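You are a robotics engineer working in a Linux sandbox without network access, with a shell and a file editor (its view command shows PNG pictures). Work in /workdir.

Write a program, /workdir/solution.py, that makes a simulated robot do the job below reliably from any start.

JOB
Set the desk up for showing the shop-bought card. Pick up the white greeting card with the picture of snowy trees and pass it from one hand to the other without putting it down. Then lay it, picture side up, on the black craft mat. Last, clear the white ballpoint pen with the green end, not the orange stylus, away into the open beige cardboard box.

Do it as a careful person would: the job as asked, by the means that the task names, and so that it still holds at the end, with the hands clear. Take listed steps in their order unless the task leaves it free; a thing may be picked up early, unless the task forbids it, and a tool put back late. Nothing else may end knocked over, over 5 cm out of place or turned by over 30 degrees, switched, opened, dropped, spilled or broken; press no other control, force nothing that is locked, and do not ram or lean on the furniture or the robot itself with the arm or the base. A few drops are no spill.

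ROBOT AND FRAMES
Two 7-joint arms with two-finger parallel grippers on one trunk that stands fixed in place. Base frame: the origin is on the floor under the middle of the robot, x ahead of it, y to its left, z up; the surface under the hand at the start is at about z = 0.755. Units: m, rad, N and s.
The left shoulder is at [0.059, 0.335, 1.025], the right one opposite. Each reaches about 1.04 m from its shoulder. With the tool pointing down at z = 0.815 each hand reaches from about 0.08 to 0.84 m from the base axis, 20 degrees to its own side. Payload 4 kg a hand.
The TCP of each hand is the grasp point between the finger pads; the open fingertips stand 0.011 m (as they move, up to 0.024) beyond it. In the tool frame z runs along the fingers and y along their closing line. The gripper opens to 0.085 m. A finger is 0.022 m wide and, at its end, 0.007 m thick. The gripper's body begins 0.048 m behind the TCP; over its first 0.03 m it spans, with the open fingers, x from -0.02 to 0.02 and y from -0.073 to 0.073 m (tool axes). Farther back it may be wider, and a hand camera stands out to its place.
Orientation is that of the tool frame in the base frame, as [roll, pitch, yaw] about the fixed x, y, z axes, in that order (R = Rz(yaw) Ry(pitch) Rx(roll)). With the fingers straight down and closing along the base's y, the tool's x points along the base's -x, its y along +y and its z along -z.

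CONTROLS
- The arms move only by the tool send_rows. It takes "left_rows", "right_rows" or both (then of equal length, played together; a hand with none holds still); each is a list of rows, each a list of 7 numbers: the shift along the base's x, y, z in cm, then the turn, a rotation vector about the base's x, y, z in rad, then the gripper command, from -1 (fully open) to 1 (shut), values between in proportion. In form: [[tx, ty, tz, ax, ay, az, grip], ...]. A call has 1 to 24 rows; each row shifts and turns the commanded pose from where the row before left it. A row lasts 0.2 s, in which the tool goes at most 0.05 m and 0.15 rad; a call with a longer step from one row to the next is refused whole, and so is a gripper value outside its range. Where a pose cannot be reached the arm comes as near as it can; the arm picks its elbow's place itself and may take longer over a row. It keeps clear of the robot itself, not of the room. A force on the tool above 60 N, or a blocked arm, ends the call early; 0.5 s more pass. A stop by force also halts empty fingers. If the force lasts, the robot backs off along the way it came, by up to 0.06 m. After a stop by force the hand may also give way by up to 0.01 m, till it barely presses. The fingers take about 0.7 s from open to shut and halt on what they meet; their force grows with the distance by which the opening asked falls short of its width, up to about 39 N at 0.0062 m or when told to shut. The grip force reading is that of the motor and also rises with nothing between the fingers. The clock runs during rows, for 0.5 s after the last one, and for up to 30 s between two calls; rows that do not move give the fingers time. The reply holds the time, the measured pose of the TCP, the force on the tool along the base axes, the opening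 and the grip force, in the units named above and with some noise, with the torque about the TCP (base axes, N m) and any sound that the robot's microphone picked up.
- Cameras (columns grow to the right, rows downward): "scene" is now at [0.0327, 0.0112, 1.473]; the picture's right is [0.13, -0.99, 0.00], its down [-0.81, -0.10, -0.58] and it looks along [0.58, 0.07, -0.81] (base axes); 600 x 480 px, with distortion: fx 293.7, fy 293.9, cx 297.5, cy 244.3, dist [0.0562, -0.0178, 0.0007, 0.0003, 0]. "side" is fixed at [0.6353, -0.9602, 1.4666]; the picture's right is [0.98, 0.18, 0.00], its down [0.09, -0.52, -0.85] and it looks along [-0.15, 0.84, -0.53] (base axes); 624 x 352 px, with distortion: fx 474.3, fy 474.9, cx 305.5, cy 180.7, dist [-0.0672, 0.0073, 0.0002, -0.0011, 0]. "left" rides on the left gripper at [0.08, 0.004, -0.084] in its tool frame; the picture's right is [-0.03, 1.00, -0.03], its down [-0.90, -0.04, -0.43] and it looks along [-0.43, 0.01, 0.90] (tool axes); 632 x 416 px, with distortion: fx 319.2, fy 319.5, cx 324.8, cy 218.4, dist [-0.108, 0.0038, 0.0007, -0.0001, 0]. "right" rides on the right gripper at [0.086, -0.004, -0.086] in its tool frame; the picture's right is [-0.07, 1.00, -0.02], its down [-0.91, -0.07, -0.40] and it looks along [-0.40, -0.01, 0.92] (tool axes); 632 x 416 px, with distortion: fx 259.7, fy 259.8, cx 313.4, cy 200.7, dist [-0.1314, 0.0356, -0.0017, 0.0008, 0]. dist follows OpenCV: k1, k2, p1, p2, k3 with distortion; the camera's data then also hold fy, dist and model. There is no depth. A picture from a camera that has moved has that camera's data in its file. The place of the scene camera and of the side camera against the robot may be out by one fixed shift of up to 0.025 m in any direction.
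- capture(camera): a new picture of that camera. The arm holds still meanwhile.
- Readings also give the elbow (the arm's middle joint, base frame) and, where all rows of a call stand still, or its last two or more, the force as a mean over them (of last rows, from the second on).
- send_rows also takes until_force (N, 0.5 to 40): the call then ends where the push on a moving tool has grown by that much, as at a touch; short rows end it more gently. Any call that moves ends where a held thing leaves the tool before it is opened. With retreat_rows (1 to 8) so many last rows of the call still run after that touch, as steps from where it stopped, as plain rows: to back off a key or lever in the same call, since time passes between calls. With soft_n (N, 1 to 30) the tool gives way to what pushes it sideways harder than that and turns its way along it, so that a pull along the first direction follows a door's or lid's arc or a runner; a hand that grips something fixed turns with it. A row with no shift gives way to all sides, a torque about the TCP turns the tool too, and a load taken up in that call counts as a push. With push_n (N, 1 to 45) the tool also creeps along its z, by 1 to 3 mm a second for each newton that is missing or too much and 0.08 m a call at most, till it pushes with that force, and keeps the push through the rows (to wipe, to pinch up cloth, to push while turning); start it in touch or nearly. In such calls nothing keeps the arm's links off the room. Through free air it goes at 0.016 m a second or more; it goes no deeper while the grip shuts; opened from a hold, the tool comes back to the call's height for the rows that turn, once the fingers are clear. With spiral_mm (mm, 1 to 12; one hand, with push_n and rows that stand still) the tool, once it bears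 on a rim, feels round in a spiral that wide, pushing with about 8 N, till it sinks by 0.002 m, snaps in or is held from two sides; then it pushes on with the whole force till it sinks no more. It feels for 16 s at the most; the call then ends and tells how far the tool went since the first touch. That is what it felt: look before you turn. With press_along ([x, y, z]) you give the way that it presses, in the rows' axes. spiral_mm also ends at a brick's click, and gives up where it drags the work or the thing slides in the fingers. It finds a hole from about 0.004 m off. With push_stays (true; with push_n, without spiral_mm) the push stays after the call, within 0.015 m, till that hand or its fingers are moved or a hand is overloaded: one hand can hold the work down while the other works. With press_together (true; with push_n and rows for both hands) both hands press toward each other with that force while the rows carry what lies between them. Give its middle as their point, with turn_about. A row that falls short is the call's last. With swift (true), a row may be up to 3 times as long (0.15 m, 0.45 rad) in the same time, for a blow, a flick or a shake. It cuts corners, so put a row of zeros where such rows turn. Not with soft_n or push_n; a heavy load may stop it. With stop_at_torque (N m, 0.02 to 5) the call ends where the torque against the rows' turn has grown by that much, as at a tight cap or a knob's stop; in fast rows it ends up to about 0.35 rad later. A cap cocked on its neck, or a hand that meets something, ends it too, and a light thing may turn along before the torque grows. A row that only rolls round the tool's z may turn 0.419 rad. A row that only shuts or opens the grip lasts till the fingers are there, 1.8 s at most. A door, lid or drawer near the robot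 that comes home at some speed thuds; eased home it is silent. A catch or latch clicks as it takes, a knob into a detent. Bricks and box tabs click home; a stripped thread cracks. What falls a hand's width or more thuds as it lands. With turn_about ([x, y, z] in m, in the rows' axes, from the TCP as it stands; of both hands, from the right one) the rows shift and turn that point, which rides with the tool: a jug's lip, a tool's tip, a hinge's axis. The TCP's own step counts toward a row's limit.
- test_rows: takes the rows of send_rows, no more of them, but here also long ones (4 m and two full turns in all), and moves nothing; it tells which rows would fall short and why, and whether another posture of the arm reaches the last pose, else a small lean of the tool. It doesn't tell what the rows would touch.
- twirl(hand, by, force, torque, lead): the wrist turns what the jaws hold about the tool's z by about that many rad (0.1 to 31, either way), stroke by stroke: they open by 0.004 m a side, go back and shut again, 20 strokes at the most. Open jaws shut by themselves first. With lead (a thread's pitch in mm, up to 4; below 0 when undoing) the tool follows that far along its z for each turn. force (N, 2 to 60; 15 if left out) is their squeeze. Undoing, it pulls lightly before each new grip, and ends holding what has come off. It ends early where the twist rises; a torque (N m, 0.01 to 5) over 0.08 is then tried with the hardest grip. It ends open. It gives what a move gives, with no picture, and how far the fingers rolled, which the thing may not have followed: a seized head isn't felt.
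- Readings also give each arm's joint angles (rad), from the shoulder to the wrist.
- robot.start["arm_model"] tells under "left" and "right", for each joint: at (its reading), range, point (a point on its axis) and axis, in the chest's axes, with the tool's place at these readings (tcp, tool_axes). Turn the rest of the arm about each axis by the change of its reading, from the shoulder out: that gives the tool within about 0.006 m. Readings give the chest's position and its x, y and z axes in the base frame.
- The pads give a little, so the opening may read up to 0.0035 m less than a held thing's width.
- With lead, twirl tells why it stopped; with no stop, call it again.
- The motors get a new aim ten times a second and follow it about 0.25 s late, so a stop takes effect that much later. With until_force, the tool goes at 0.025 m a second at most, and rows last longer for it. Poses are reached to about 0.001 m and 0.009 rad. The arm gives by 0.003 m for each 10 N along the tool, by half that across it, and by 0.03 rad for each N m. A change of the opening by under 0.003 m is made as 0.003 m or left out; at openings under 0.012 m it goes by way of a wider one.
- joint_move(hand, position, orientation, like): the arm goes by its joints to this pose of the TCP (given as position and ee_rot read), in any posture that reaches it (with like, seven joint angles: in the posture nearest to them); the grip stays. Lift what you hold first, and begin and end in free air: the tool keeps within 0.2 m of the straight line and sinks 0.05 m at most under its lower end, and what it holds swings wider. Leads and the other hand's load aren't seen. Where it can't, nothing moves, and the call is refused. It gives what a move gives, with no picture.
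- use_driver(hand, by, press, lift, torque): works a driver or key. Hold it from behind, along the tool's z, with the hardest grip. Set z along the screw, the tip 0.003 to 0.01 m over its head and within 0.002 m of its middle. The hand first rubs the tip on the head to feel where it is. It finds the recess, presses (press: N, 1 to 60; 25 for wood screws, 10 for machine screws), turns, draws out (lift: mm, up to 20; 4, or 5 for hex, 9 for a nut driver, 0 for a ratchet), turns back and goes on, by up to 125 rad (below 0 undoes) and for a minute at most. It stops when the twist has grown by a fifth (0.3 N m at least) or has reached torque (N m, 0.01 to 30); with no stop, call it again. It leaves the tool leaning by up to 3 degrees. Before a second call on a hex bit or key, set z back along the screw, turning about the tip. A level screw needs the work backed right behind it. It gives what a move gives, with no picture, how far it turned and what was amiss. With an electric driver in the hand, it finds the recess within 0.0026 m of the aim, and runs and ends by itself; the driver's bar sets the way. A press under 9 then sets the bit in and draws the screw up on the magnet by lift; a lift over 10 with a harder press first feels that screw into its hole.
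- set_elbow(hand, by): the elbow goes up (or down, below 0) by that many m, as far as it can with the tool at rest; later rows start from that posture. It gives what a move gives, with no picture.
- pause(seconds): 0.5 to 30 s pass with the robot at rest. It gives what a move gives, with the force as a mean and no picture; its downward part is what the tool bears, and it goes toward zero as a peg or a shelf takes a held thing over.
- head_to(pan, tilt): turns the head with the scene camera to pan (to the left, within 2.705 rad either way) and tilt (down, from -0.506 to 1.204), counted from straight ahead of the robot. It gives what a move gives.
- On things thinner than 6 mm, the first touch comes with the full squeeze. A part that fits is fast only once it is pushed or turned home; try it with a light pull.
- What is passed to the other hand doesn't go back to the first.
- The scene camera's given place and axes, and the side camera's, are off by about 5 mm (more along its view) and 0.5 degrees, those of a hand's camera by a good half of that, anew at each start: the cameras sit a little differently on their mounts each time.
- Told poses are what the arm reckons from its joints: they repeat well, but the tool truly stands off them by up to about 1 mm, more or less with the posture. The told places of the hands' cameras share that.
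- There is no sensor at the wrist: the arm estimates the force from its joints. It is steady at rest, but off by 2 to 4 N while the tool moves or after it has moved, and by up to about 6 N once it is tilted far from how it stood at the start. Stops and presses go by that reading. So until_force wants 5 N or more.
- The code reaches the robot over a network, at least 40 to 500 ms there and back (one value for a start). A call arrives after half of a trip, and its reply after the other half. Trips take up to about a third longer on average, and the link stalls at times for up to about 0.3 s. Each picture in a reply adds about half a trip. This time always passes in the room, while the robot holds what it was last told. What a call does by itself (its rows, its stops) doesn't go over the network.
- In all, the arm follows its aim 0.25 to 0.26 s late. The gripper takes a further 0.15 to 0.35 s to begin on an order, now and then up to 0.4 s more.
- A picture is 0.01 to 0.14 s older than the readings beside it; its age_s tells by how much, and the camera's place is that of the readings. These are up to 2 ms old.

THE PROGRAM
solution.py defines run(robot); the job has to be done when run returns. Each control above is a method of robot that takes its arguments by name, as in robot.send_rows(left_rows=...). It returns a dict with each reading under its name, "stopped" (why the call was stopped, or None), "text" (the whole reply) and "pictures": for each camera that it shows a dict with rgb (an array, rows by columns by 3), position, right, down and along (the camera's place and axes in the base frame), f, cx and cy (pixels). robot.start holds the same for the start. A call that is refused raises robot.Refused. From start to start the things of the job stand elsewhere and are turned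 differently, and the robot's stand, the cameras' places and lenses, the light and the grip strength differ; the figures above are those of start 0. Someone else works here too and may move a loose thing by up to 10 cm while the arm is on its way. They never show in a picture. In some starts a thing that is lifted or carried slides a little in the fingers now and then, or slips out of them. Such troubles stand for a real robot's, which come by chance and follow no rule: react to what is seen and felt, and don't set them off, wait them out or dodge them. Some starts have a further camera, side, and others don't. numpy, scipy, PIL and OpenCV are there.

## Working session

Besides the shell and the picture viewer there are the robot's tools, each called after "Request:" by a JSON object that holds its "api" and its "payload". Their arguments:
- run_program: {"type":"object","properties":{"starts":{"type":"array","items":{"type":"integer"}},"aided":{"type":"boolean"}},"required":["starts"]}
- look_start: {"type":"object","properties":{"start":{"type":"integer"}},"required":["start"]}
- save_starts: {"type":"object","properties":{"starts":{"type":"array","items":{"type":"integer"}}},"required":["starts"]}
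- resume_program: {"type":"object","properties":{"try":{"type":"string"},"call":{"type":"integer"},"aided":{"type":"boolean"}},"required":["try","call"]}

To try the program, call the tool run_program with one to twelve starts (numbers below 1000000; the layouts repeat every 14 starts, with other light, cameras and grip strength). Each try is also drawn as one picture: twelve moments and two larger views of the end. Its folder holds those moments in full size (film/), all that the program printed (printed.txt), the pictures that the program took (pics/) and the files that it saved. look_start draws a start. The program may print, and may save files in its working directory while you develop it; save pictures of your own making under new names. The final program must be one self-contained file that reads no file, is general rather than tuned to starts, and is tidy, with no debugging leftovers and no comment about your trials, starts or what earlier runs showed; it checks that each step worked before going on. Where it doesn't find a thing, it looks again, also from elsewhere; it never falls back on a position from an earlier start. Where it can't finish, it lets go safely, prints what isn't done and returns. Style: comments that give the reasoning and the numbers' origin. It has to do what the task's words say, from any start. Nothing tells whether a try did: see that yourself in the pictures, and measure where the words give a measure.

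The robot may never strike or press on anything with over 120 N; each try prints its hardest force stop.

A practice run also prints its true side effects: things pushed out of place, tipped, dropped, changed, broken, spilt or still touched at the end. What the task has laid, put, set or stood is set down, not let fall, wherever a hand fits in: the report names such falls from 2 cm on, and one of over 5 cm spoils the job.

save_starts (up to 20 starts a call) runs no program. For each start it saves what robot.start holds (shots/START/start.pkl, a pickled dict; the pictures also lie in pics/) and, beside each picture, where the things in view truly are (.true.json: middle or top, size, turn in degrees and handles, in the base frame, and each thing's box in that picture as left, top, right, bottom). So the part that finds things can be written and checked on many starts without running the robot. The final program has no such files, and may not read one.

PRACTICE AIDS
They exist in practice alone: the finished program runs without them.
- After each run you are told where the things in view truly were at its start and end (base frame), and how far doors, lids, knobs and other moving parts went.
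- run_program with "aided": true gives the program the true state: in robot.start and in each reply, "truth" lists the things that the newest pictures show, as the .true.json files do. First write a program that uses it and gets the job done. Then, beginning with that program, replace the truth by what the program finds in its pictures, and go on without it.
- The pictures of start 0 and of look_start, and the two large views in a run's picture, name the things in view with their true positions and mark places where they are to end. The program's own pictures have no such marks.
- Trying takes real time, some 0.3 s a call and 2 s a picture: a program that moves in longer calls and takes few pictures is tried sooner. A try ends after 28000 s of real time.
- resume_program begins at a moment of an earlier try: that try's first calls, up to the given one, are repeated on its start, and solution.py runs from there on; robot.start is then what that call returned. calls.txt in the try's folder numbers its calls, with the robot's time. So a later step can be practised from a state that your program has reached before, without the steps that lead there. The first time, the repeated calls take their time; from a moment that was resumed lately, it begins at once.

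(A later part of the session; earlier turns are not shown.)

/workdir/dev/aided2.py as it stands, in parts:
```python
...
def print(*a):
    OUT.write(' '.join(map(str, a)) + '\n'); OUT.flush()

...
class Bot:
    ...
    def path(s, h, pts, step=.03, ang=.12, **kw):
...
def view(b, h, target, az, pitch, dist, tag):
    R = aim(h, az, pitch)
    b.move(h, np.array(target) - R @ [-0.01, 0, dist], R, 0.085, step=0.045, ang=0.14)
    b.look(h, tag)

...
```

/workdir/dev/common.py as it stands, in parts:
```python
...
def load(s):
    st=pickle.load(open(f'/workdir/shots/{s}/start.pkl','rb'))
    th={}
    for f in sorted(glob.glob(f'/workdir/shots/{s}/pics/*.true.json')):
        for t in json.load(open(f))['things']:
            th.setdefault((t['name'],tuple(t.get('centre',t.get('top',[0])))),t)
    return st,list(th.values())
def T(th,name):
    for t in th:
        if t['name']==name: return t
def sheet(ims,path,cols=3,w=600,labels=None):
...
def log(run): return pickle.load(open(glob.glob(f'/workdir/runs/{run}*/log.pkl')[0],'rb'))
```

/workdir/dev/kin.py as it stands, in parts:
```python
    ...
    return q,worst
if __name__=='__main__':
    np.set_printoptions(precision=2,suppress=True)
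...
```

```bash
cd /workdir/runs; for k in empty touch offer hover both 'pen w'; do grep -h "^$k" 003_*/out.txt | cut -c1-130; done; grep -h -A1 '!!!' 003_*/out.txt | cut -c1-200 | sort | uniq -c | sort -rn | grep '!!!' | head -20; sed -n 1,30p 003_start1/out.txt | grep -v '^right_' | cut -c1-250
```

```text
empty 0.0 25.8
empty 0.0 30.7
empty 0.0 33.4
empty 0.0 19.7
empty 0.0 33.5
empty 0.0 21.9
empty 0.0 20.4
empty 0.0 25.1
empty 0.0 18.0
empty 0.0 27.0
empty 0.0 19.2
empty 0.0 21.5
touch -0.0 [-1.1, 2.1, 1.1] [1.0, 2.7, 3.0] 0.0 23.6
touch 0.0007 [0.6, -0.2, -0.8] [0.0, -0.5, 0.3] 0.0 30.0
touch 0.0013 [0.5, -1.7, -4.0] [0.3, -0.5, -1.4] 0.0 33.4
touch 0.0013 [0.9, 0.7, 0.4] [0.8, 0.3, -0.2] 0.0 20.5
touch 0.0006 [0.8, 0.0, -1.6] [0.9, 0.6, 0.7] 0.0 33.7
touch 0.0009 [-1.3, -0.7, 0.0] [0.0, 1.3, 1.6] 0.0 21.8
touch 0.0012 [-1.7, -0.6, -1.6] [-2.6, -0.4, 2.1] 0.0 22.6
touch 0.0013 [0.4, 0.6, 0.4] [1.0, 0.2, 1.2] 0.0 25.0
touch 0.0013 [-0.4, 0.3, 0.1] [-2.2, -1.0, 1.9] 0.0 13.0
touch 0.0008 [-1.4, 0.1, 0.1] [-1.5, -0.5, 1.9] 0.0 25.9
touch 0.0012 [0.1, 1.2, 1.1] [-1.0, 0.1, 3.1] 0.0 20.0
touch 0.0003 [-0.2, -1.9, -1.8] [-2.8, 2.1, -0.3] 0.0 27.9
offer 102 [0.679, 0.09, 0.95] -78.0 0 [-0.001 -0.001  0.001] 0.0851 0.0008
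offer 98 [0.681, 0.054, 0.945] -82.0 0 [ 0.001 -0.001 -0.001] 0.0852 0.0008
offer 100 [0.681, 0.049, 0.955] -80.0 0 [0.001 0.001 0.   ] 0.0848 0.0008
offer 106 [0.68, 0.059, 0.952] -74.0 0 [ 0.    -0.001  0.   ] 0.0852 0.0009
offer 100 [0.68, 0.055, 0.956] -79.0 0 [ 0.     0.001 -0.001] 0.0853 0.0009
offer 100 [0.681, 0.021, 0.949] -81.0 0 [ 0.001 -0.001  0.   ] 0.0851 0.0007
offer 93 [0.681, 0.121, 0.968] 92.0 0 [0.001 0.    0.   ] 0.0851 0.0008
offer 100 [0.68, 0.015, 0.946] -79.0 0 [ 0.    -0.001  0.   ] 0.0851 0.0007
offer 88 [0.68, 0.016, 0.965] 88.0 0 [ 0. -0.  0.] 0.0853 0.0008
offer 100 [0.681, 0.063, 0.968] -80.0 0 [ 0.001  0.    -0.001] 0.0853 0.0008
offer 104 [0.68, 0.143, 0.947] -77.0 0 [0.    0.001 0.   ] 0.0851 0.0009
hover [0.684, 0.145, 0.816] -89.0 22 [ 0.001  0.001 -0.   ] 0.0008 0.0851
hover [0.69, 0.084, 0.819] -91.0 22 [-0.001 -0.001  0.001] 0.0008 0.0852
hover [0.756, 0.071, 0.829] -88.0 22 [ 0.001 -0.    -0.   ] 0.0008 0.0852
hover [0.733, 0.092, 0.82] -89.0 22 [-0.    -0.     0.001] 0.0009 0.0848
hover [0.736, 0.087, 0.824] -93.0 22 [ 0. -0. -0.] 0.0009 0.0853
hover [0.694, 0.033, 0.819] -92.0 22 [-0.001  0.001  0.001] 0.0007 0.0851
hover [0.742, 0.186, 0.834] 97.0 22 [-0. -0. -0.] 0.0008 0.0851
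hover [0.699, 0.024, 0.82] -94.0 22 [ 0.     0.001 -0.   ] 0.0007 0.0849
hover [0.73, 0.024, 0.827] 87.0 22 [ 0.    -0.001 -0.   ] 0.0008 0.0853
hover [0.77, 0.1, 0.834] -91.0 22 [0.    0.    0.001] 0.0008 0.0848
hover [0.755, 0.222, 0.823] -82.0 22 [ 0.001 -0.     0.001] 0.0009 0.0851
both [-4.2, 2.1, 2.4] [-0.9, 0.5, -1.9]
both [1.7, 0.8, -4.4] [-0.7, 0.8, -0.2]
both [-1.5, 2.2, -4.1] [1.3, -1.8, -1.6]
both [5.3, 1.4, -1.3] [2.2, 2.3, 0.1]
both [0.6, 2.0, -2.8] [-0.6, -0.3, -3.1]
both [2.6, 3.4, 0.4] [1.1, -2.4, -1.5]
both [1.0, -1.1, 0.2] [-0.9, 1.1, -1.6]
both [3.5, 0.5, 0.5] [5.2, 1.5, 4.5]
both [-2.1, -1.9, 1.2] [-3.9, -4.9, -4.6]
both [-0.7, -0.4, 2.3] [2.9, -7.0, -3.9]
both [0.8, 0.4, -2.9] [-3.3, 0.3, 0.4]
pen w 0.0092
pen w 0.0092
pen w 0.0092
pen w 0.0092
pen w 0.0093
pen w 0.0092
pen w 0.0092
pen w 0.0092
pen w 0.0091
pen w 0.0092
pen w 0.0092
      1 !!! time_s: 30.6
      1 !!! time_s: 30.5
      1 !!! time_s: 29.6
      1 !!! time_s: 29.5
      1 !!! time_s: 29.4
      1 !!! time_s: 28.8
      1 !!! time_s: 28.4
      1 !!! time_s: 28.1
      1 !!! time_s: 28.0
      1 !!! time_s: 27.4
      1 !!! time_s: 26.5
      1 !!! time_s: 26.4
      1 !!! time_s: 24.8
empty 0.0 25.8
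!!! time_s: 26.5
left_position: [0.6752, 0.1533, 0.7755]
left_ee_rot: [2.787, -0.005, 1.222]
left_contact_force: [1.0, 2.7, 3.0]
left_moment: [-0.39, 0.34, 0.05]
left_gripper_width: 0.0
left_grip_force: 23.6
left_joint angles: [0.363, 0.867, 0.166, 1.538, -0.37, 0.412, -1.183]
left_elbow: [0.3621, 0.2209, 1.2961]
left joints allow a turn about the tool's z of: [5.411, -2.443]
chest position: [0.0, 0.0002, 1.0247]
chest axes: [[1.0, 0.0, 0.0], [0.0, 1.0, 0.0], [0.0, 0.0, 1.0]]
head pan, tilt: [0.051, 0.878]
stopped in row 15 (left hand): the force on the tool changed by as much as was asked; the commanded pose now lies on the row's line, as far along as the tool got ['stopped', 'text', 'time_s', 'chest position', 'chest axes', 'head pan, tilt', 'stopped
touch -0.0 [-1.1, 2.1, 1.1] [1.0, 2.7, 3.0] 0.0 23.6
card1 [0.66, -0.168, 0.849] -76.0 0  0.0851 0.0851
card2 [0.66, -0.168, 0.849] -76.0 0  0.0851 0.0851
card4 [0.66, -0.168, 0.849] -76.0 0  0.0851 0.04
offer 102 [0.679, 0.09, 0.95] -78.0 0 [-0.001 -0.001  0.001] 0.0851 0.0008
both [-4.2, 2.1, 2.4] [-0.9, 0.5, -1.9]
passed [0.679, 0.091, 0.949] -78.0 0 [ 0.     0.001 -0.001] 0.0008 0.0851
```

```bash
cd /workdir/dev; for d in ../runs/003_*; do grep -h -E '^(laid|box0|pen1|pen2) \(' $d/out.txt | cut -d' ' -f2- | uniq | wc -l; done | tr '\n' ' '; grep -h 'stopped in' ../runs/003_start1/out.txt | cut -c150-
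cat > vis.py <<'E'
import numpy as np, cv2
UP=np.array([0,0,1.0])
def heading(a): return np.array([np.cos(a),np.sin(a),0.0])
class View:
    def __init__(s,pic):
        s.rgb=np.asarray(pic['rgb'],np.float32); s.eye=np.array(pic['position'],float)
        s.axes=np.array([pic['right'],pic['down'],pic['along']],float)
        s.f=np.array([pic['f'],pic.get('fy',pic['f'])]); s.c=np.array([pic['cx'],pic['cy']]); s.dist=np.array(pic.get('dist',np.zeros(5)),float)
    def pixels(s,P):
        q=(np.asarray(P)-s.eye)@s.axes.T; d=np.maximum(q[...,2],1e-6)
        x,y=q[...,0]/d,q[...,1]/d; r2=x*x+y*y; k1,k2,p1,p2,k3=s.dist
        g=1+r2*(k1+r2*(k2+r2*k3))
        u=s.f[0]*(x*g+2*p1*x*y+p2*(r2+2*x*x))+s.c[0]; v=s.f[1]*(y*g+p1*(r2+2*y*y)+2*p2*x*y)+s.c[1]
        h,w=s.rgb.shape[:2]
        ok=(r2<4)&(1+r2*(3*k1+r2*(5*k2+7*k3*r2))>0.15)&(u>=0)&(v>=0)&(u<=w-1)&(v<=h-1)
        return np.where(ok,u,-9).astype(np.float32),np.where(ok,v,-9).astype(np.float32),ok
    def sample(s,P):
        u,v,ok=s.pixels(P)
        return cv2.remap(s.rgb,u,v,cv2.INTER_LINEAR),ok
def grid(c,ex,ey,hx,hy,res):
    a=np.arange(-round(hx/res),round(hx/res)+1)*res; b=np.arange(-round(hy/res),round(hy/res)+1)*res
    return np.asarray(c)+a[None,:,None]*ex+b[:,None,None]*ey
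E
cat >> common.py <<'E'
import os,re
def runs(*pre):
    out=[]
    for p in pre:
        for d in sorted(glob.glob(f'/workdir/runs/{p}*'),key=lambda d:(d.split('_start')[0],int(re.findall(r'start(\d+)',d)[0]))):
            if os.path.exists(d+'/log.pkl'): out.append((os.path.basename(d),pickle.load(open(d+'/log.pkl','rb'))))
    return out
def get(L,tag,cam=None):
    for l in L:
        if l['tag']==tag and (cam is None or l['cam']==cam): return l
def tr(L,l,name):
    i=[id(x) for x in L].index(id(l))
    for x in L[i::-1]:
        t=T(x['truth'] or [],name)
        if t: return t
E
python3 -c "
from common import *; from vis import *
A=[];B=[]
for n,L in runs('003'):
    l=get(L,'mat'); m=tr(L,l,'craft mat'); a=np.radians(m['yaw']+90)
    A.append(View(l['pic']).sample(grid(m['centre'],-heading(a+np.pi/2),-heading(a),.27,.19,.001))[0])
    l=get(L,'card1'); m=tr(L,l,'winter card')
    if m:
        a=np.radians(m['yaw'])
        B.append(View(l['pic']).sample(grid(m['centre'],heading(a),-heading(a+np.pi/2),.135,.095,.0005))[0])
sheet(A+B,'../pics/v.png',4,440)
"
```

```text
1 1 1 1 1 1 1 1 0 1 1 1 the tool got ['stopped', 'text', 'time_s', 'chest position', 'chest axes', 'head pan, tilt', 'stopped in row 15 (left hand)', 'truth', 'pictures']
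```

View /workdir/pics/v.png

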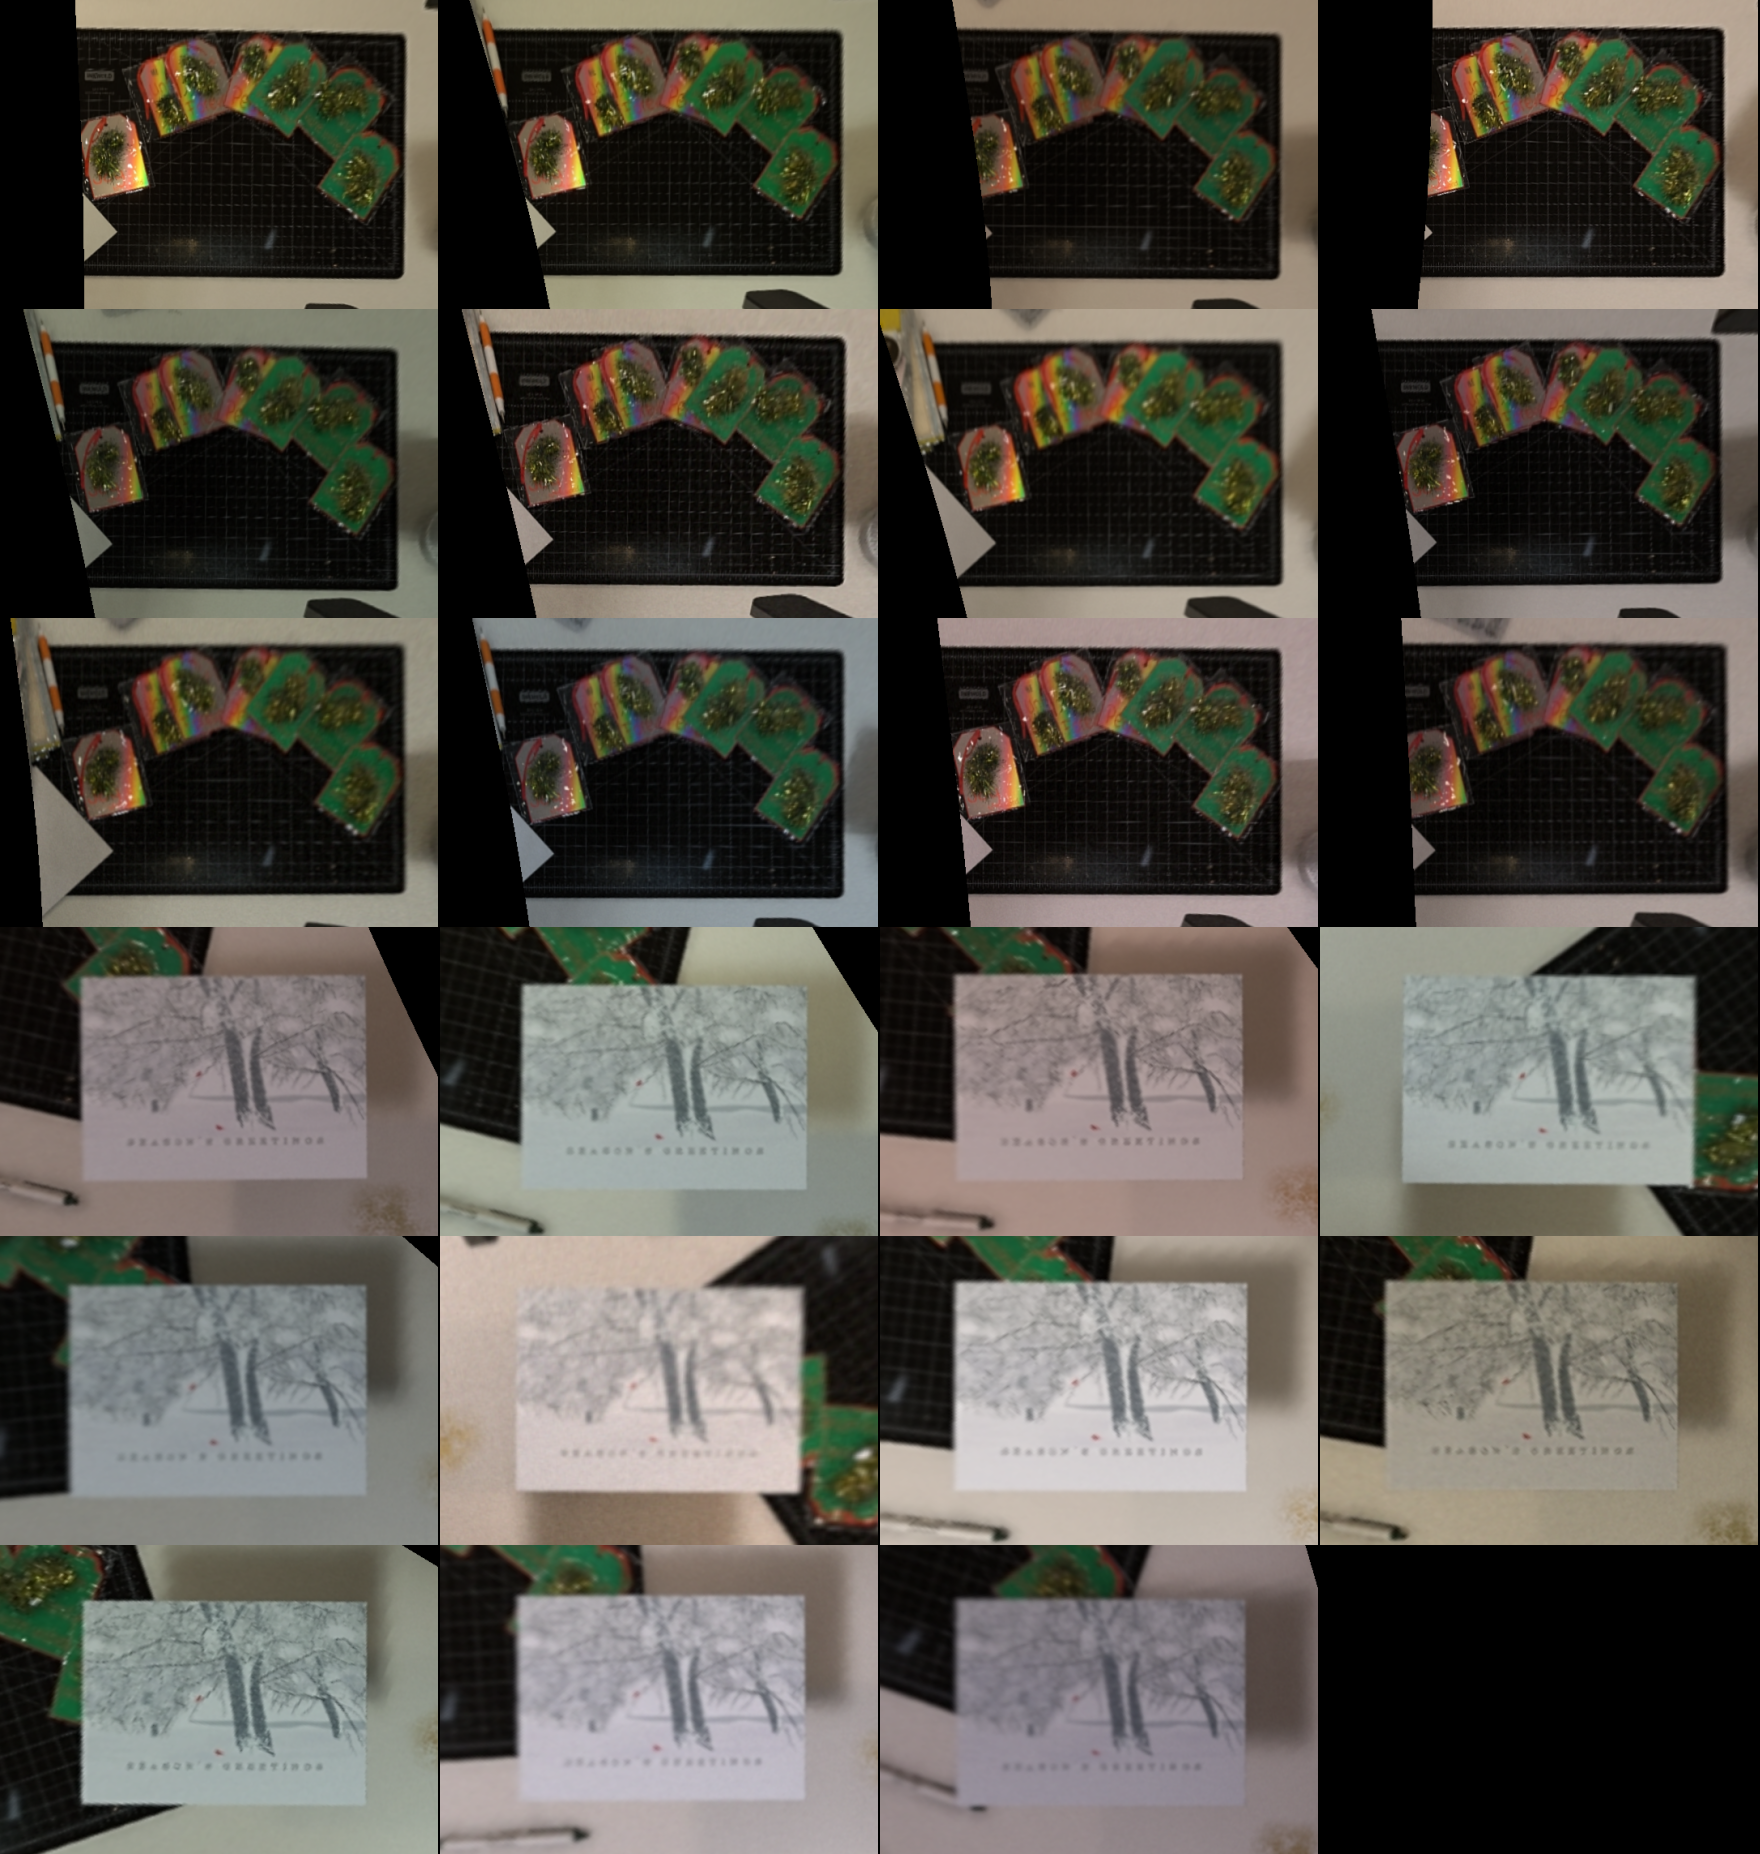

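```bash
cd /workdir/dev; cat > mktpl.py <<'E'
from common import *; from vis import *
acc=[]
res=.0005
for n,L in runs('003'):
    l=get(L,'laid','left')
    if not l: continue
    m=tr(L,get(L,'laid','scene'),'winter card'); a=np.radians(m['yaw'])
    g=View(l['pic']).sample(grid(m['centre'],heading(a),-heading(a+np.pi/2),.105,.078,res))[0].mean(2)
    # edges by line fits
    H,W=g.shape; gx=cv2.Sobel(cv2.GaussianBlur(g,(0,0),1.5),cv2.CV_32F,1,0); gy=cv2.Sobel(cv2.GaussianBlur(g,(0,0),1.5),cv2.CV_32F,0,1)
    def fit(t,v):
        from scipy.stats import theilslopes
        r=theilslopes(v,t,method='joint'); return r[0],r[1]
    ys=np.arange(60,H-60); xs=np.arange(60,W-60)
    Lf=fit(ys,gx[ys,12:55].argmax(1)+12); Rt=fit(ys,gx[ys,W-55:W-12].argmin(1)+W-55)
    Tp=fit(xs,gy[10:50,xs].argmax(0)+10); Bt=fit(xs,gy[H-50:H-10,xs].argmin(0)+H-50)
    def X(v,h):
        y=(h[0]*v[1]+h[1])/(1-h[0]*v[0]); return [v[0]*y+v[1],y]
    c=np.float32([X(Lf,Tp),X(Rt,Tp),X(Rt,Bt),X(Lf,Bt)])
    print(n,np.round(np.linalg.norm(c-np.roll(c,1,0),axis=1)*res,4))
    M=cv2.getPerspectiveTransform(c,np.float32([[0,0],[356,0],[356,254],[0,254]])-.5)
    acc.append(cv2.warpPerspective(g,M,(356,254)))
ref=np.median([a/a.mean() for a in acc],0).astype(np.float32)
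out=[]
for n,L in runs('003'):
    l=get(L,'card1'); m=tr(L,l,'winter card')
    if not m: continue
    a=np.radians(m['yaw'])
    g=View(l['pic']).sample(grid(m['centre'],heading(a),-heading(a+np.pi/2),.105,.078,res))[0].mean(2)
    t=ref[12:-12,12:-12].copy()
    r=cv2.matchTemplate(g,t,cv2.TM_CCOEFF_NORMED); y,x=np.unravel_index(r.argmax(),r.shape)
    cc,M=cv2.findTransformECC(t,g,np.float32([[1,0,x],[0,1,y],[0,0,1]]),cv2.MOTION_HOMOGRAPHY)
    w=cv2.warpPerspective(g,M@np.float32([[1,0,-12],[0,1,-12],[0,0,1]]),(356,254),flags=cv2.WARP_INVERSE_MAP|cv2.INTER_LINEAR)
    out.append(w/w.mean())
t=np.mean(out,0); t/=np.percentile(t,97)
small=cv2.resize(t[7:-7,6:-6],(43,30),interpolation=cv2.INTER_AREA)
print(small.min(),small.max())
d=np.clip(np.round((1-small)/0.04),0,9).astype(int)
txt='\n'.join(''.join('.123456789'[v] for v in r) for r in d); print(txt); open('tpl.txt','w').write(txt)
E
python3 mktpl.py
```

```text
003_start1 [0.1147 0.181  0.1167 0.1706]
003_start2 [0.107  0.1753 0.1071 0.1758]
003_start3 [0.1265 0.1783 0.1161 0.1763]
003_start4 [0.1287 0.1695 0.1319 0.1773]
003_start5 [0.1125 0.174  0.1125 0.1718]
003_start7 [0.111  0.1759 0.1276 0.1837]
003_start8 [0.1161 0.1776 0.1112 0.1798]
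003_start9 [0.1251 0.1715 0.1231 0.1806]
003_start10 [0.1216 0.1774 0.1215 0.1803]
003_start11 [0.1265 0.1751 0.1212 0.1784]
003_start12 [0.1284 0.1799 0.1256 0.1758]Traceback (most recent call last):
  File "/workdir/dev/mktpl.py", line 32, in <module>
    cc,M=cv2.findTransformECC(t,g,np.float32([[1,0,x],[0,1,y],[0,0,1]]),cv2.MOTION_HOMOGRAPHY)
         ~~~~~~~~~~~~~~~~~~~~^^^^^^^^^^^^^^^^^^^^^^^^^^^^^^^^^^^^^^^^^^^^^^^^^^^^^^^^^^^^^^^^^
cv2.error: OpenCV(4.12.0) /io/opencv/modules/video/src/ecc.cpp:589: error: (-7:Iterations do not converge) The algorithm stopped before its convergence. The correlation is going to be minimized. Images may be uncorrelated or non-overlapped in function 'findTransformECC'
```

```bash
cd /workdir/dev; python3 -c "
from common import *; from vis import *
A=[]
for n,L in runs('003')[:3]:
    for t,c in [('offer','left'),('hover','right'),('laid','left'),('box0','left')]: A.append(get(L,t,c)['pic']['rgb'])
sheet(A,'../pics/v.png',4,420)
"
```

```text
(no output)
```

View /workdir/pics/v.png

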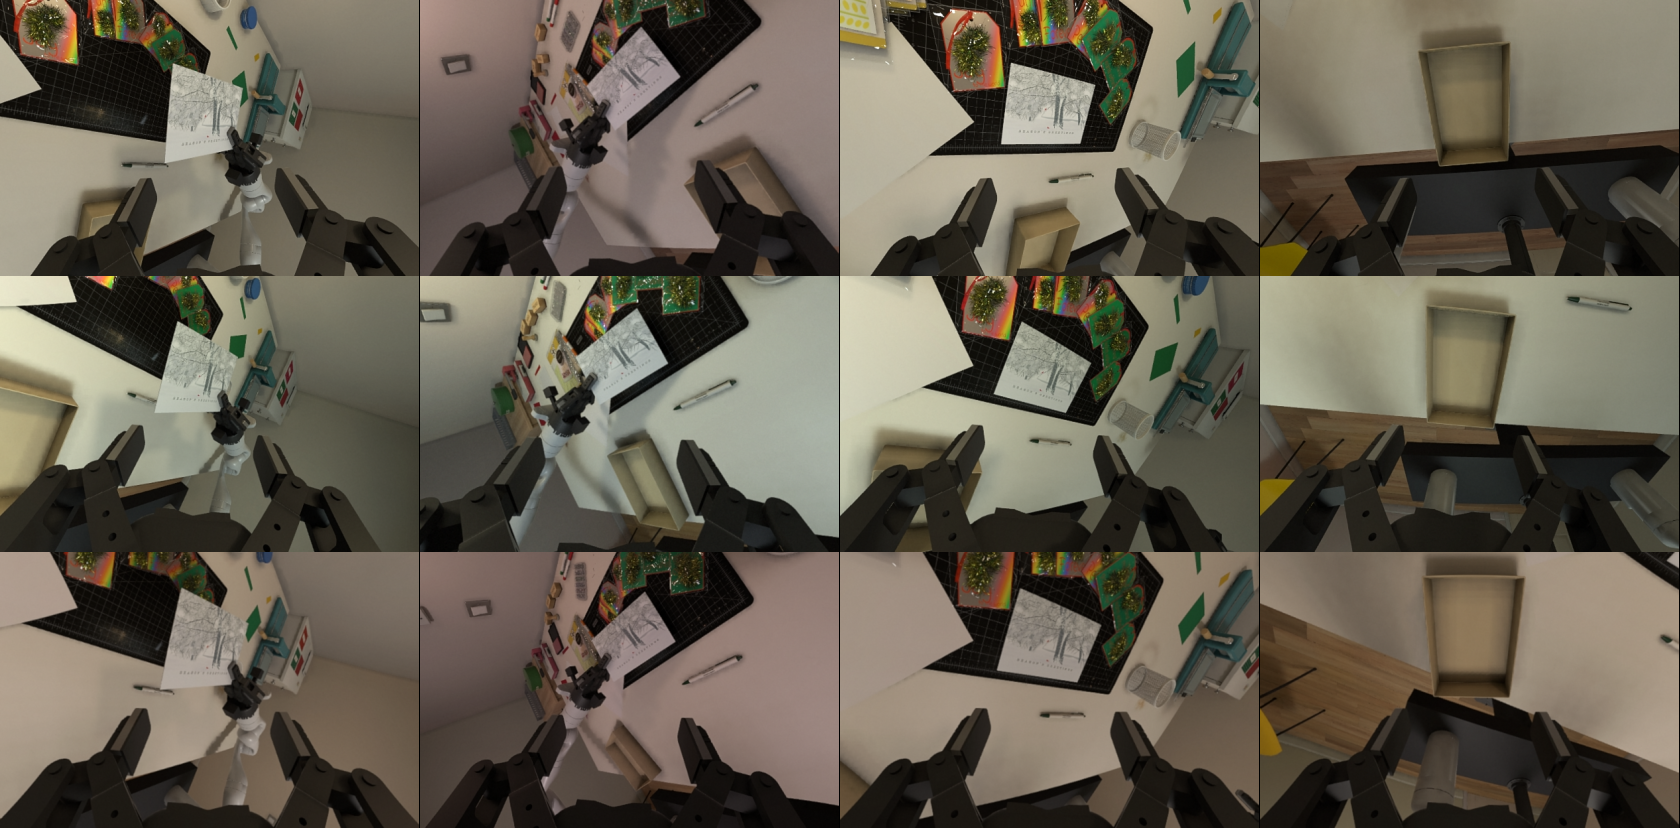

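```bash
cd /workdir/dev; cat >> common.py <<'E'
def card_truth(L,l):
    i=[id(x) for x in L].index(id(l))
    for x in L[i::-1]:
        t=T(x['truth'] or [],'winter card')
        if t: return t
        t=T(x['truth'] or [],'cover of the winter card')
        if t: return dict(centre=t['centre'],yaw=np.degrees(np.arctan2(-t['axis'][1],-t['axis'][0])),tilt=np.degrees(np.arcsin(abs(t['axis'][2]))))
E
sed -i "s/m=tr(L,get(L,'laid','scene'),'winter card')/m=card_truth(L,get(L,'laid','scene'))/; s/m=tr(L,l,'winter card')/m=card_truth(L,l)/" mktpl.py; python3 mktpl.py
```

```text
003_start1 [0.1267 0.1754 0.1259 0.176 ]
003_start2 [0.126  0.1765 0.126  0.1765]
003_start3 [0.127  0.1773 0.127  0.1764]
003_start4 [0.1279 0.1785 0.1285 0.1785]
003_start5 [0.1266 0.1755 0.1259 0.1755]
003_start7 [0.1265 0.1775 0.1265 0.1775]
003_start8 [0.1258 0.175  0.1255 0.175 ]
003_start9 [0.1294 0.1805 0.1291 0.1805]
003_start10 [0.128 0.178 0.128 0.178]
003_start11 [0.1282 0.176  0.1267 0.176 ]
003_start12 [0.1295 0.18   0.1295 0.18  ]
0.5225934 1.025885
2323323333333666549575366464323345555654446
2233344543244554436764365565442235556653345
2443334443234443345546553465432233356433345
35544443333455333452464234665323344542..133
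3455432443345664433.37524333444324443211113
1134433333564566663125424423554444443345443
..12122455453344453136544233442113443556455
2233134443444443554348864466341112456565445
3444442343434445565567995375456565348555444
3433343445555556454556993195367754456434344
4333335333442445434656994396556633556212333
2343345334333445443454995496454422365223444
1234444333244455531242897593445543237522354
3223543235433453111211697594144654328721146
3234443346433563.52..1499494143423357972134
344543432443346411...1399496.12121111974213
3344333223454421.....1199498....1.1..592311
21324533333453..1....11995991..1111..294332
..111322325441...11222399599433332223496465
..11112111743..........894794..111111166324
..........211......111167448711111111133223
...................111.54226711111111111121
..............11111141.121.2621111111111121
.............1111111211111..111111111111111
......21211.31212112.2121213131131213111111
......11212121111.11.1121212111121212111111
........................................111
........................................111
..........................................1
...........................................
```

```bash
cd /workdir/dev; cat > cardv.py <<'E'
from vis import *
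from scipy.optimize import minimize
from scipy.spatial.transform import Rotation
CELL=0.004
PRINT=np.log(1-0.04*np.float32([[int(c) for c in r.replace('.','0')] for r in open('/workdir/dev/tpl.txt').read().split()]))[::-1].copy()
def turn(axis,a): return Rotation.from_rotvec(np.asarray(axis)*a).as_matrix()
def halve(a):
    h,w=a.shape[0]//2,a.shape[1]//2
    return a[:2*h,:2*w].reshape(h,2,w,2).mean((1,3),dtype=np.float32)
def cells(view,centre,frame,nx,ny):
    a=(np.arange(2*nx)-nx+.5)*CELL/2; b=(np.arange(2*ny)-ny+.5)*CELL/2
    rgb,ok=view.sample(centre+a[None,:,None]*frame[:,0]+b[:,None,None]*frame[:,1])
    g=rgb.mean(2)
    ok=cv2.erode((ok&(g>0.3*view.white)).astype(np.uint8),np.ones((3,3),np.uint8))
    return np.log(halve(g)/view.white+.01),(halve(ok)==1).astype(np.float32)
def detail(a,k,s=4):
    return (a-cv2.GaussianBlur(a*k,(0,0),s)/(cv2.GaussianBlur(k,(0,0),s)+1e-6))*k
def likeness(view,centre,frame):
    g,k=cells(view,centre,frame,PRINT.shape[1],PRINT.shape[0])
    if k.mean()<.5: return 0.
    a,b=detail(g,k),detail(PRINT,k)
    return float((a*b).sum()/np.sqrt((a*a).sum()*(b*b).sum()+1e-9))
def refine(view,centre,frame,free):
    ray=(centre-view.eye)/np.linalg.norm(centre-view.eye)
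    def pose(x): return centre+frame[:,:2]@x[:2]*.001+(ray*x[3]*.004*np.linalg.norm(centre-view.eye)/.3 if free else 0), frame@turn(UP,x[2]*.015)
    n=4 if free else 3
    r=minimize(lambda x:-likeness(view,*pose(x)),np.zeros(n),method='Nelder-Mead',options=dict(initial_simplex=np.vstack([np.zeros(n),2*np.eye(n)]),xatol=.05,fatol=1e-4))
    return (-r.fun,*pose(r.x))
def find_card(view,centre,frame,reach,free):
    nx,ny=(int((2*r+.22)/CELL)|1 for r in reach)
    g,k=cells(view,centre,frame,nx,ny)
    g=detail(g,k,8)
    cands=[]
    for yaw in np.radians(np.arange(0,360,6)):
        M=cv2.getRotationMatrix2D(((PRINT.shape[1]-1)/2,(PRINT.shape[0]-1)/2),-np.degrees(yaw),1); M[:,2]+=27-(np.array(PRINT.shape[::-1])-1)/2
        m=(cv2.warpAffine(np.ones_like(PRINT),M,(55,55))>.99).astype(np.float32); t=cv2.warpAffine(detail(PRINT,np.ones_like(PRINT),8),M,(55,55))*m
        c=lambda a,b: cv2.filter2D(a,-1,b,borderType=cv2.BORDER_CONSTANT)
        s=c(g,t)/np.sqrt((np.maximum(c(g*g,m),0)+.1*(t*t).sum())*(t*t).sum())
        j,i=np.unravel_index(s.argmax(),s.shape)
        cands.append((s[j,i],centre+frame[:,:2]@np.array([i-nx//2,j-ny//2])*CELL,frame@turn(UP,yaw)))
    cands.sort(key=lambda c:-c[0])
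    out=[refine(view,c[1],c[2],free) for c in cands[:4]]
    other=[c for c in cands if np.linalg.norm(c[1]-cands[0][1])>.05 or c[2][:,0]@cands[0][2][:,0]<.9][0]
    return max(out,key=lambda c:c[0]),cands[0][0],other[0],refine(view,other[1],other[2],free)[0]
if __name__=='__main__':
    from common import *
    import time
    np.set_printoptions(precision=1,suppress=True)
    for n,L in runs('003'):
        o=[];E=[]
        for tag,cam in [('survey','scene'),('card1','right'),('card2','right'),('offer','left'),('laid','left')]:
            l=get(L,tag,cam)
            if not l: continue
            m=card_truth(L,l) or card_truth(L,get(L,'card1')); c=np.array(m['centre'])
            v=View(l['pic']); v.white=np.percentile(v.rgb.mean(2),85); t0=time.time()
            if cam=='scene': (s,p,F),a,b,d=find_card(v,np.array([.65,0,.855]),np.eye(3),(.35,.65),False)
            else: (s,p,F),a,b,d=find_card(v,c+[.02,-.02,.015 if tag=='card1' else .003],np.eye(3),(.12,.12),tag.startswith('card'))
            dy=(np.degrees(np.arctan2(F[1,0],F[0,0]))-m['yaw']+180)%360-180
            o.append(f'{tag} {s:.2f}/{d:.2f} ({a:.2f}/{b:.2f}) {np.round((p-c)*1e3).astype(int)} {dy:.0f}')
            if tag.startswith('card'): E.append((p,Rotation.from_euler('xyz',l['state']['right_ee_rot']).as_matrix(),c))
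        if len(E)==2:
            A=np.vstack([np.hstack([np.eye(3),R]) for p,R,c in E]+[np.hstack([np.zeros((3,3)),.1*np.eye(3)])]); x=np.linalg.lstsq(A,np.r_[E[0][0],E[1][0],0,0,0],rcond=None)[0]
            o.append(f'fused {(x[:3]-E[0][2])*1e3}')
        print(n[9:],' | '.join(o))
E
time python3 cardv.py
```

```text
1 survey 0.91/0.35 (0.62/0.47) [ -8 -11   6] 0 | card1 0.97/0.00 (0.59/0.44) [ 3 -1 -3] 1 | card2 0.96/0.30 (0.64/0.46) [ 4  0 -2] 1 | offer 0.72/0.00 (0.59/0.43) [-1 -1  3] -0 | laid 0.92/0.35 (0.84/0.41) [-1  0  3] -0 | fused [ 2.7 -1.2 -0.5]
2 survey 0.92/0.36 (0.62/0.48) [ -3 -12  -3] -0 | card1 0.97/0.45 (0.69/0.43) [-2 -3 -2] -0 | card2 0.95/0.32 (0.70/0.44) [ 0  1 -4] -0 | offer 0.70/0.40 (0.58/0.45) [-1  2  3] -1 | laid 0.94/0.43 (0.80/0.48) [0 1 3] -0 | fused [0.7 0.8 2.7]
3 survey 0.89/0.36 (0.68/0.48) [ 25 -16   6] 0 | card1 0.97/0.23 (0.66/0.45) [3 0 0] 0 | card2 0.96/0.24 (0.66/0.51) [2 1 2] 0 | offer 0.70/0.43 (0.60/0.42) [1 6 3] 0 | laid 0.94/0.38 (0.83/0.43) [3 5 3] -0 | fused [ 0.8 -1.3  0.4]
4 survey 0.84/0.40 (0.60/0.50) [ 30   0 -13] 0 | card1 0.96/0.26 (0.69/0.49) [1 4 3] -0 | card2 0.95/0.35 (0.67/0.42) [-1  1  5] -0 | offer 0.76/0.46 (0.59/0.44) [4 2 3] 0 | laid 0.95/0.43 (0.80/0.47) [4 1 3] 0 | fused [-2.2 -0.2 -1.2]
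5 survey 0.93/0.42 (0.65/0.53) [-5  8  9] 0 | card1 0.97/0.50 (0.65/0.42) [-1 -4  7] 0 | card2 0.95/0.33 (0.65/0.43) [-4 -7  4] 0 | offer 0.65/0.40 (0.58/0.43) [0 9 3] -1 | laid 0.92/0.25 (0.77/0.45) [1 7 3] -0 | fused [ 0.1 -3.2 -0.4]
6 survey 0.90/0.39 (0.68/0.52) [19  5 -7] 0 | card1 0.97/0.17 (0.54/0.47) [-1  1 -5] -1
7 survey 0.90/0.42 (0.67/0.47) [ 12 -13 -10] 1 | card1 0.96/0.38 (0.57/0.43) [ 0  2 -4] -0 | card2 0.87/0.31 (0.57/0.42) [1 3 0] -0 | offer 0.62/0.36 (0.58/0.48) [0 4 3] -1 | laid 0.93/0.41 (0.81/0.48) [1 3 3] -0 | fused [-2.2 -0.2  0.7]
8 survey 0.83/0.35 (0.66/0.47) [ 42   6 -14] 1 | card1 0.97/0.56 (0.65/0.50) [ 2 -3  3] -0 | card2 0.96/0.30 (0.71/0.42) [ 1 -4  2] -0 | offer 0.77/0.35 (0.58/0.42) [-1  3  3] 0 | laid 0.92/0.43 (0.81/0.45) [0 3 3] 0 | fused [ 2.3 -2.7  0.9]
9 survey 0.92/0.32 (0.78/0.47) [-3 -3  8] 0 | card1 0.96/0.20 (0.78/0.51) [1 3 3] -0 | card2 0.95/0.36 (0.78/0.46) [0 0 5] -0 | offer 0.68/0.39 (0.61/0.49) [1 3 3] 0 | laid 0.96/0.38 (0.79/0.44) [2 2 3] 0 | fused [-0.8  0.4 -0.4]
10 survey 0.93/0.42 (0.78/0.51) [7 5 9] -1 | card1 0.96/0.22 (0.54/0.43) [-3 -1 -3] -0 | card2 0.96/0.40 (0.66/0.42) [ 1  3 -4] -0 | offer 0.72/0.31 (0.64/0.41) [-1  8  3] -0 | laid 0.96/0.40 (0.87/0.43) [-1  5  3] -0 | fused [-0.5  1.5  3. ]
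11 survey 0.91/0.43 (0.72/0.46) [24  0  0] 0 | card1 0.97/0.33 (0.55/0.40) [ 1 -1 -1] 0 | card2 0.95/0.25 (0.58/0.42) [ 1  0 -1] 0 | offer 0.70/0.47 (0.63/0.52) [2 4 3] 0 | laid 0.93/0.43 (0.79/0.48) [3 3 3] 0 | fused [ 0.1 -1.2 -0.5]
12 survey 0.89/0.37 (0.76/0.47) [ 13 -13   3] -0 | card1 0.97/0.40 (0.68/0.45) [-1 -2  0] 0 | card2 0.94/0.38 (0.57/0.48) [ 1  1 -3] 0 | offer 0.68/0.34 (0.57/0.48) [ 1 -2  3] -0 | laid 0.96/0.34 (0.85/0.43) [ 1 -1  3] -0 | fused [2.5 2.6 3. ]
real	0m24.593s
user	0m24.270s
sys	0m0.201s
```

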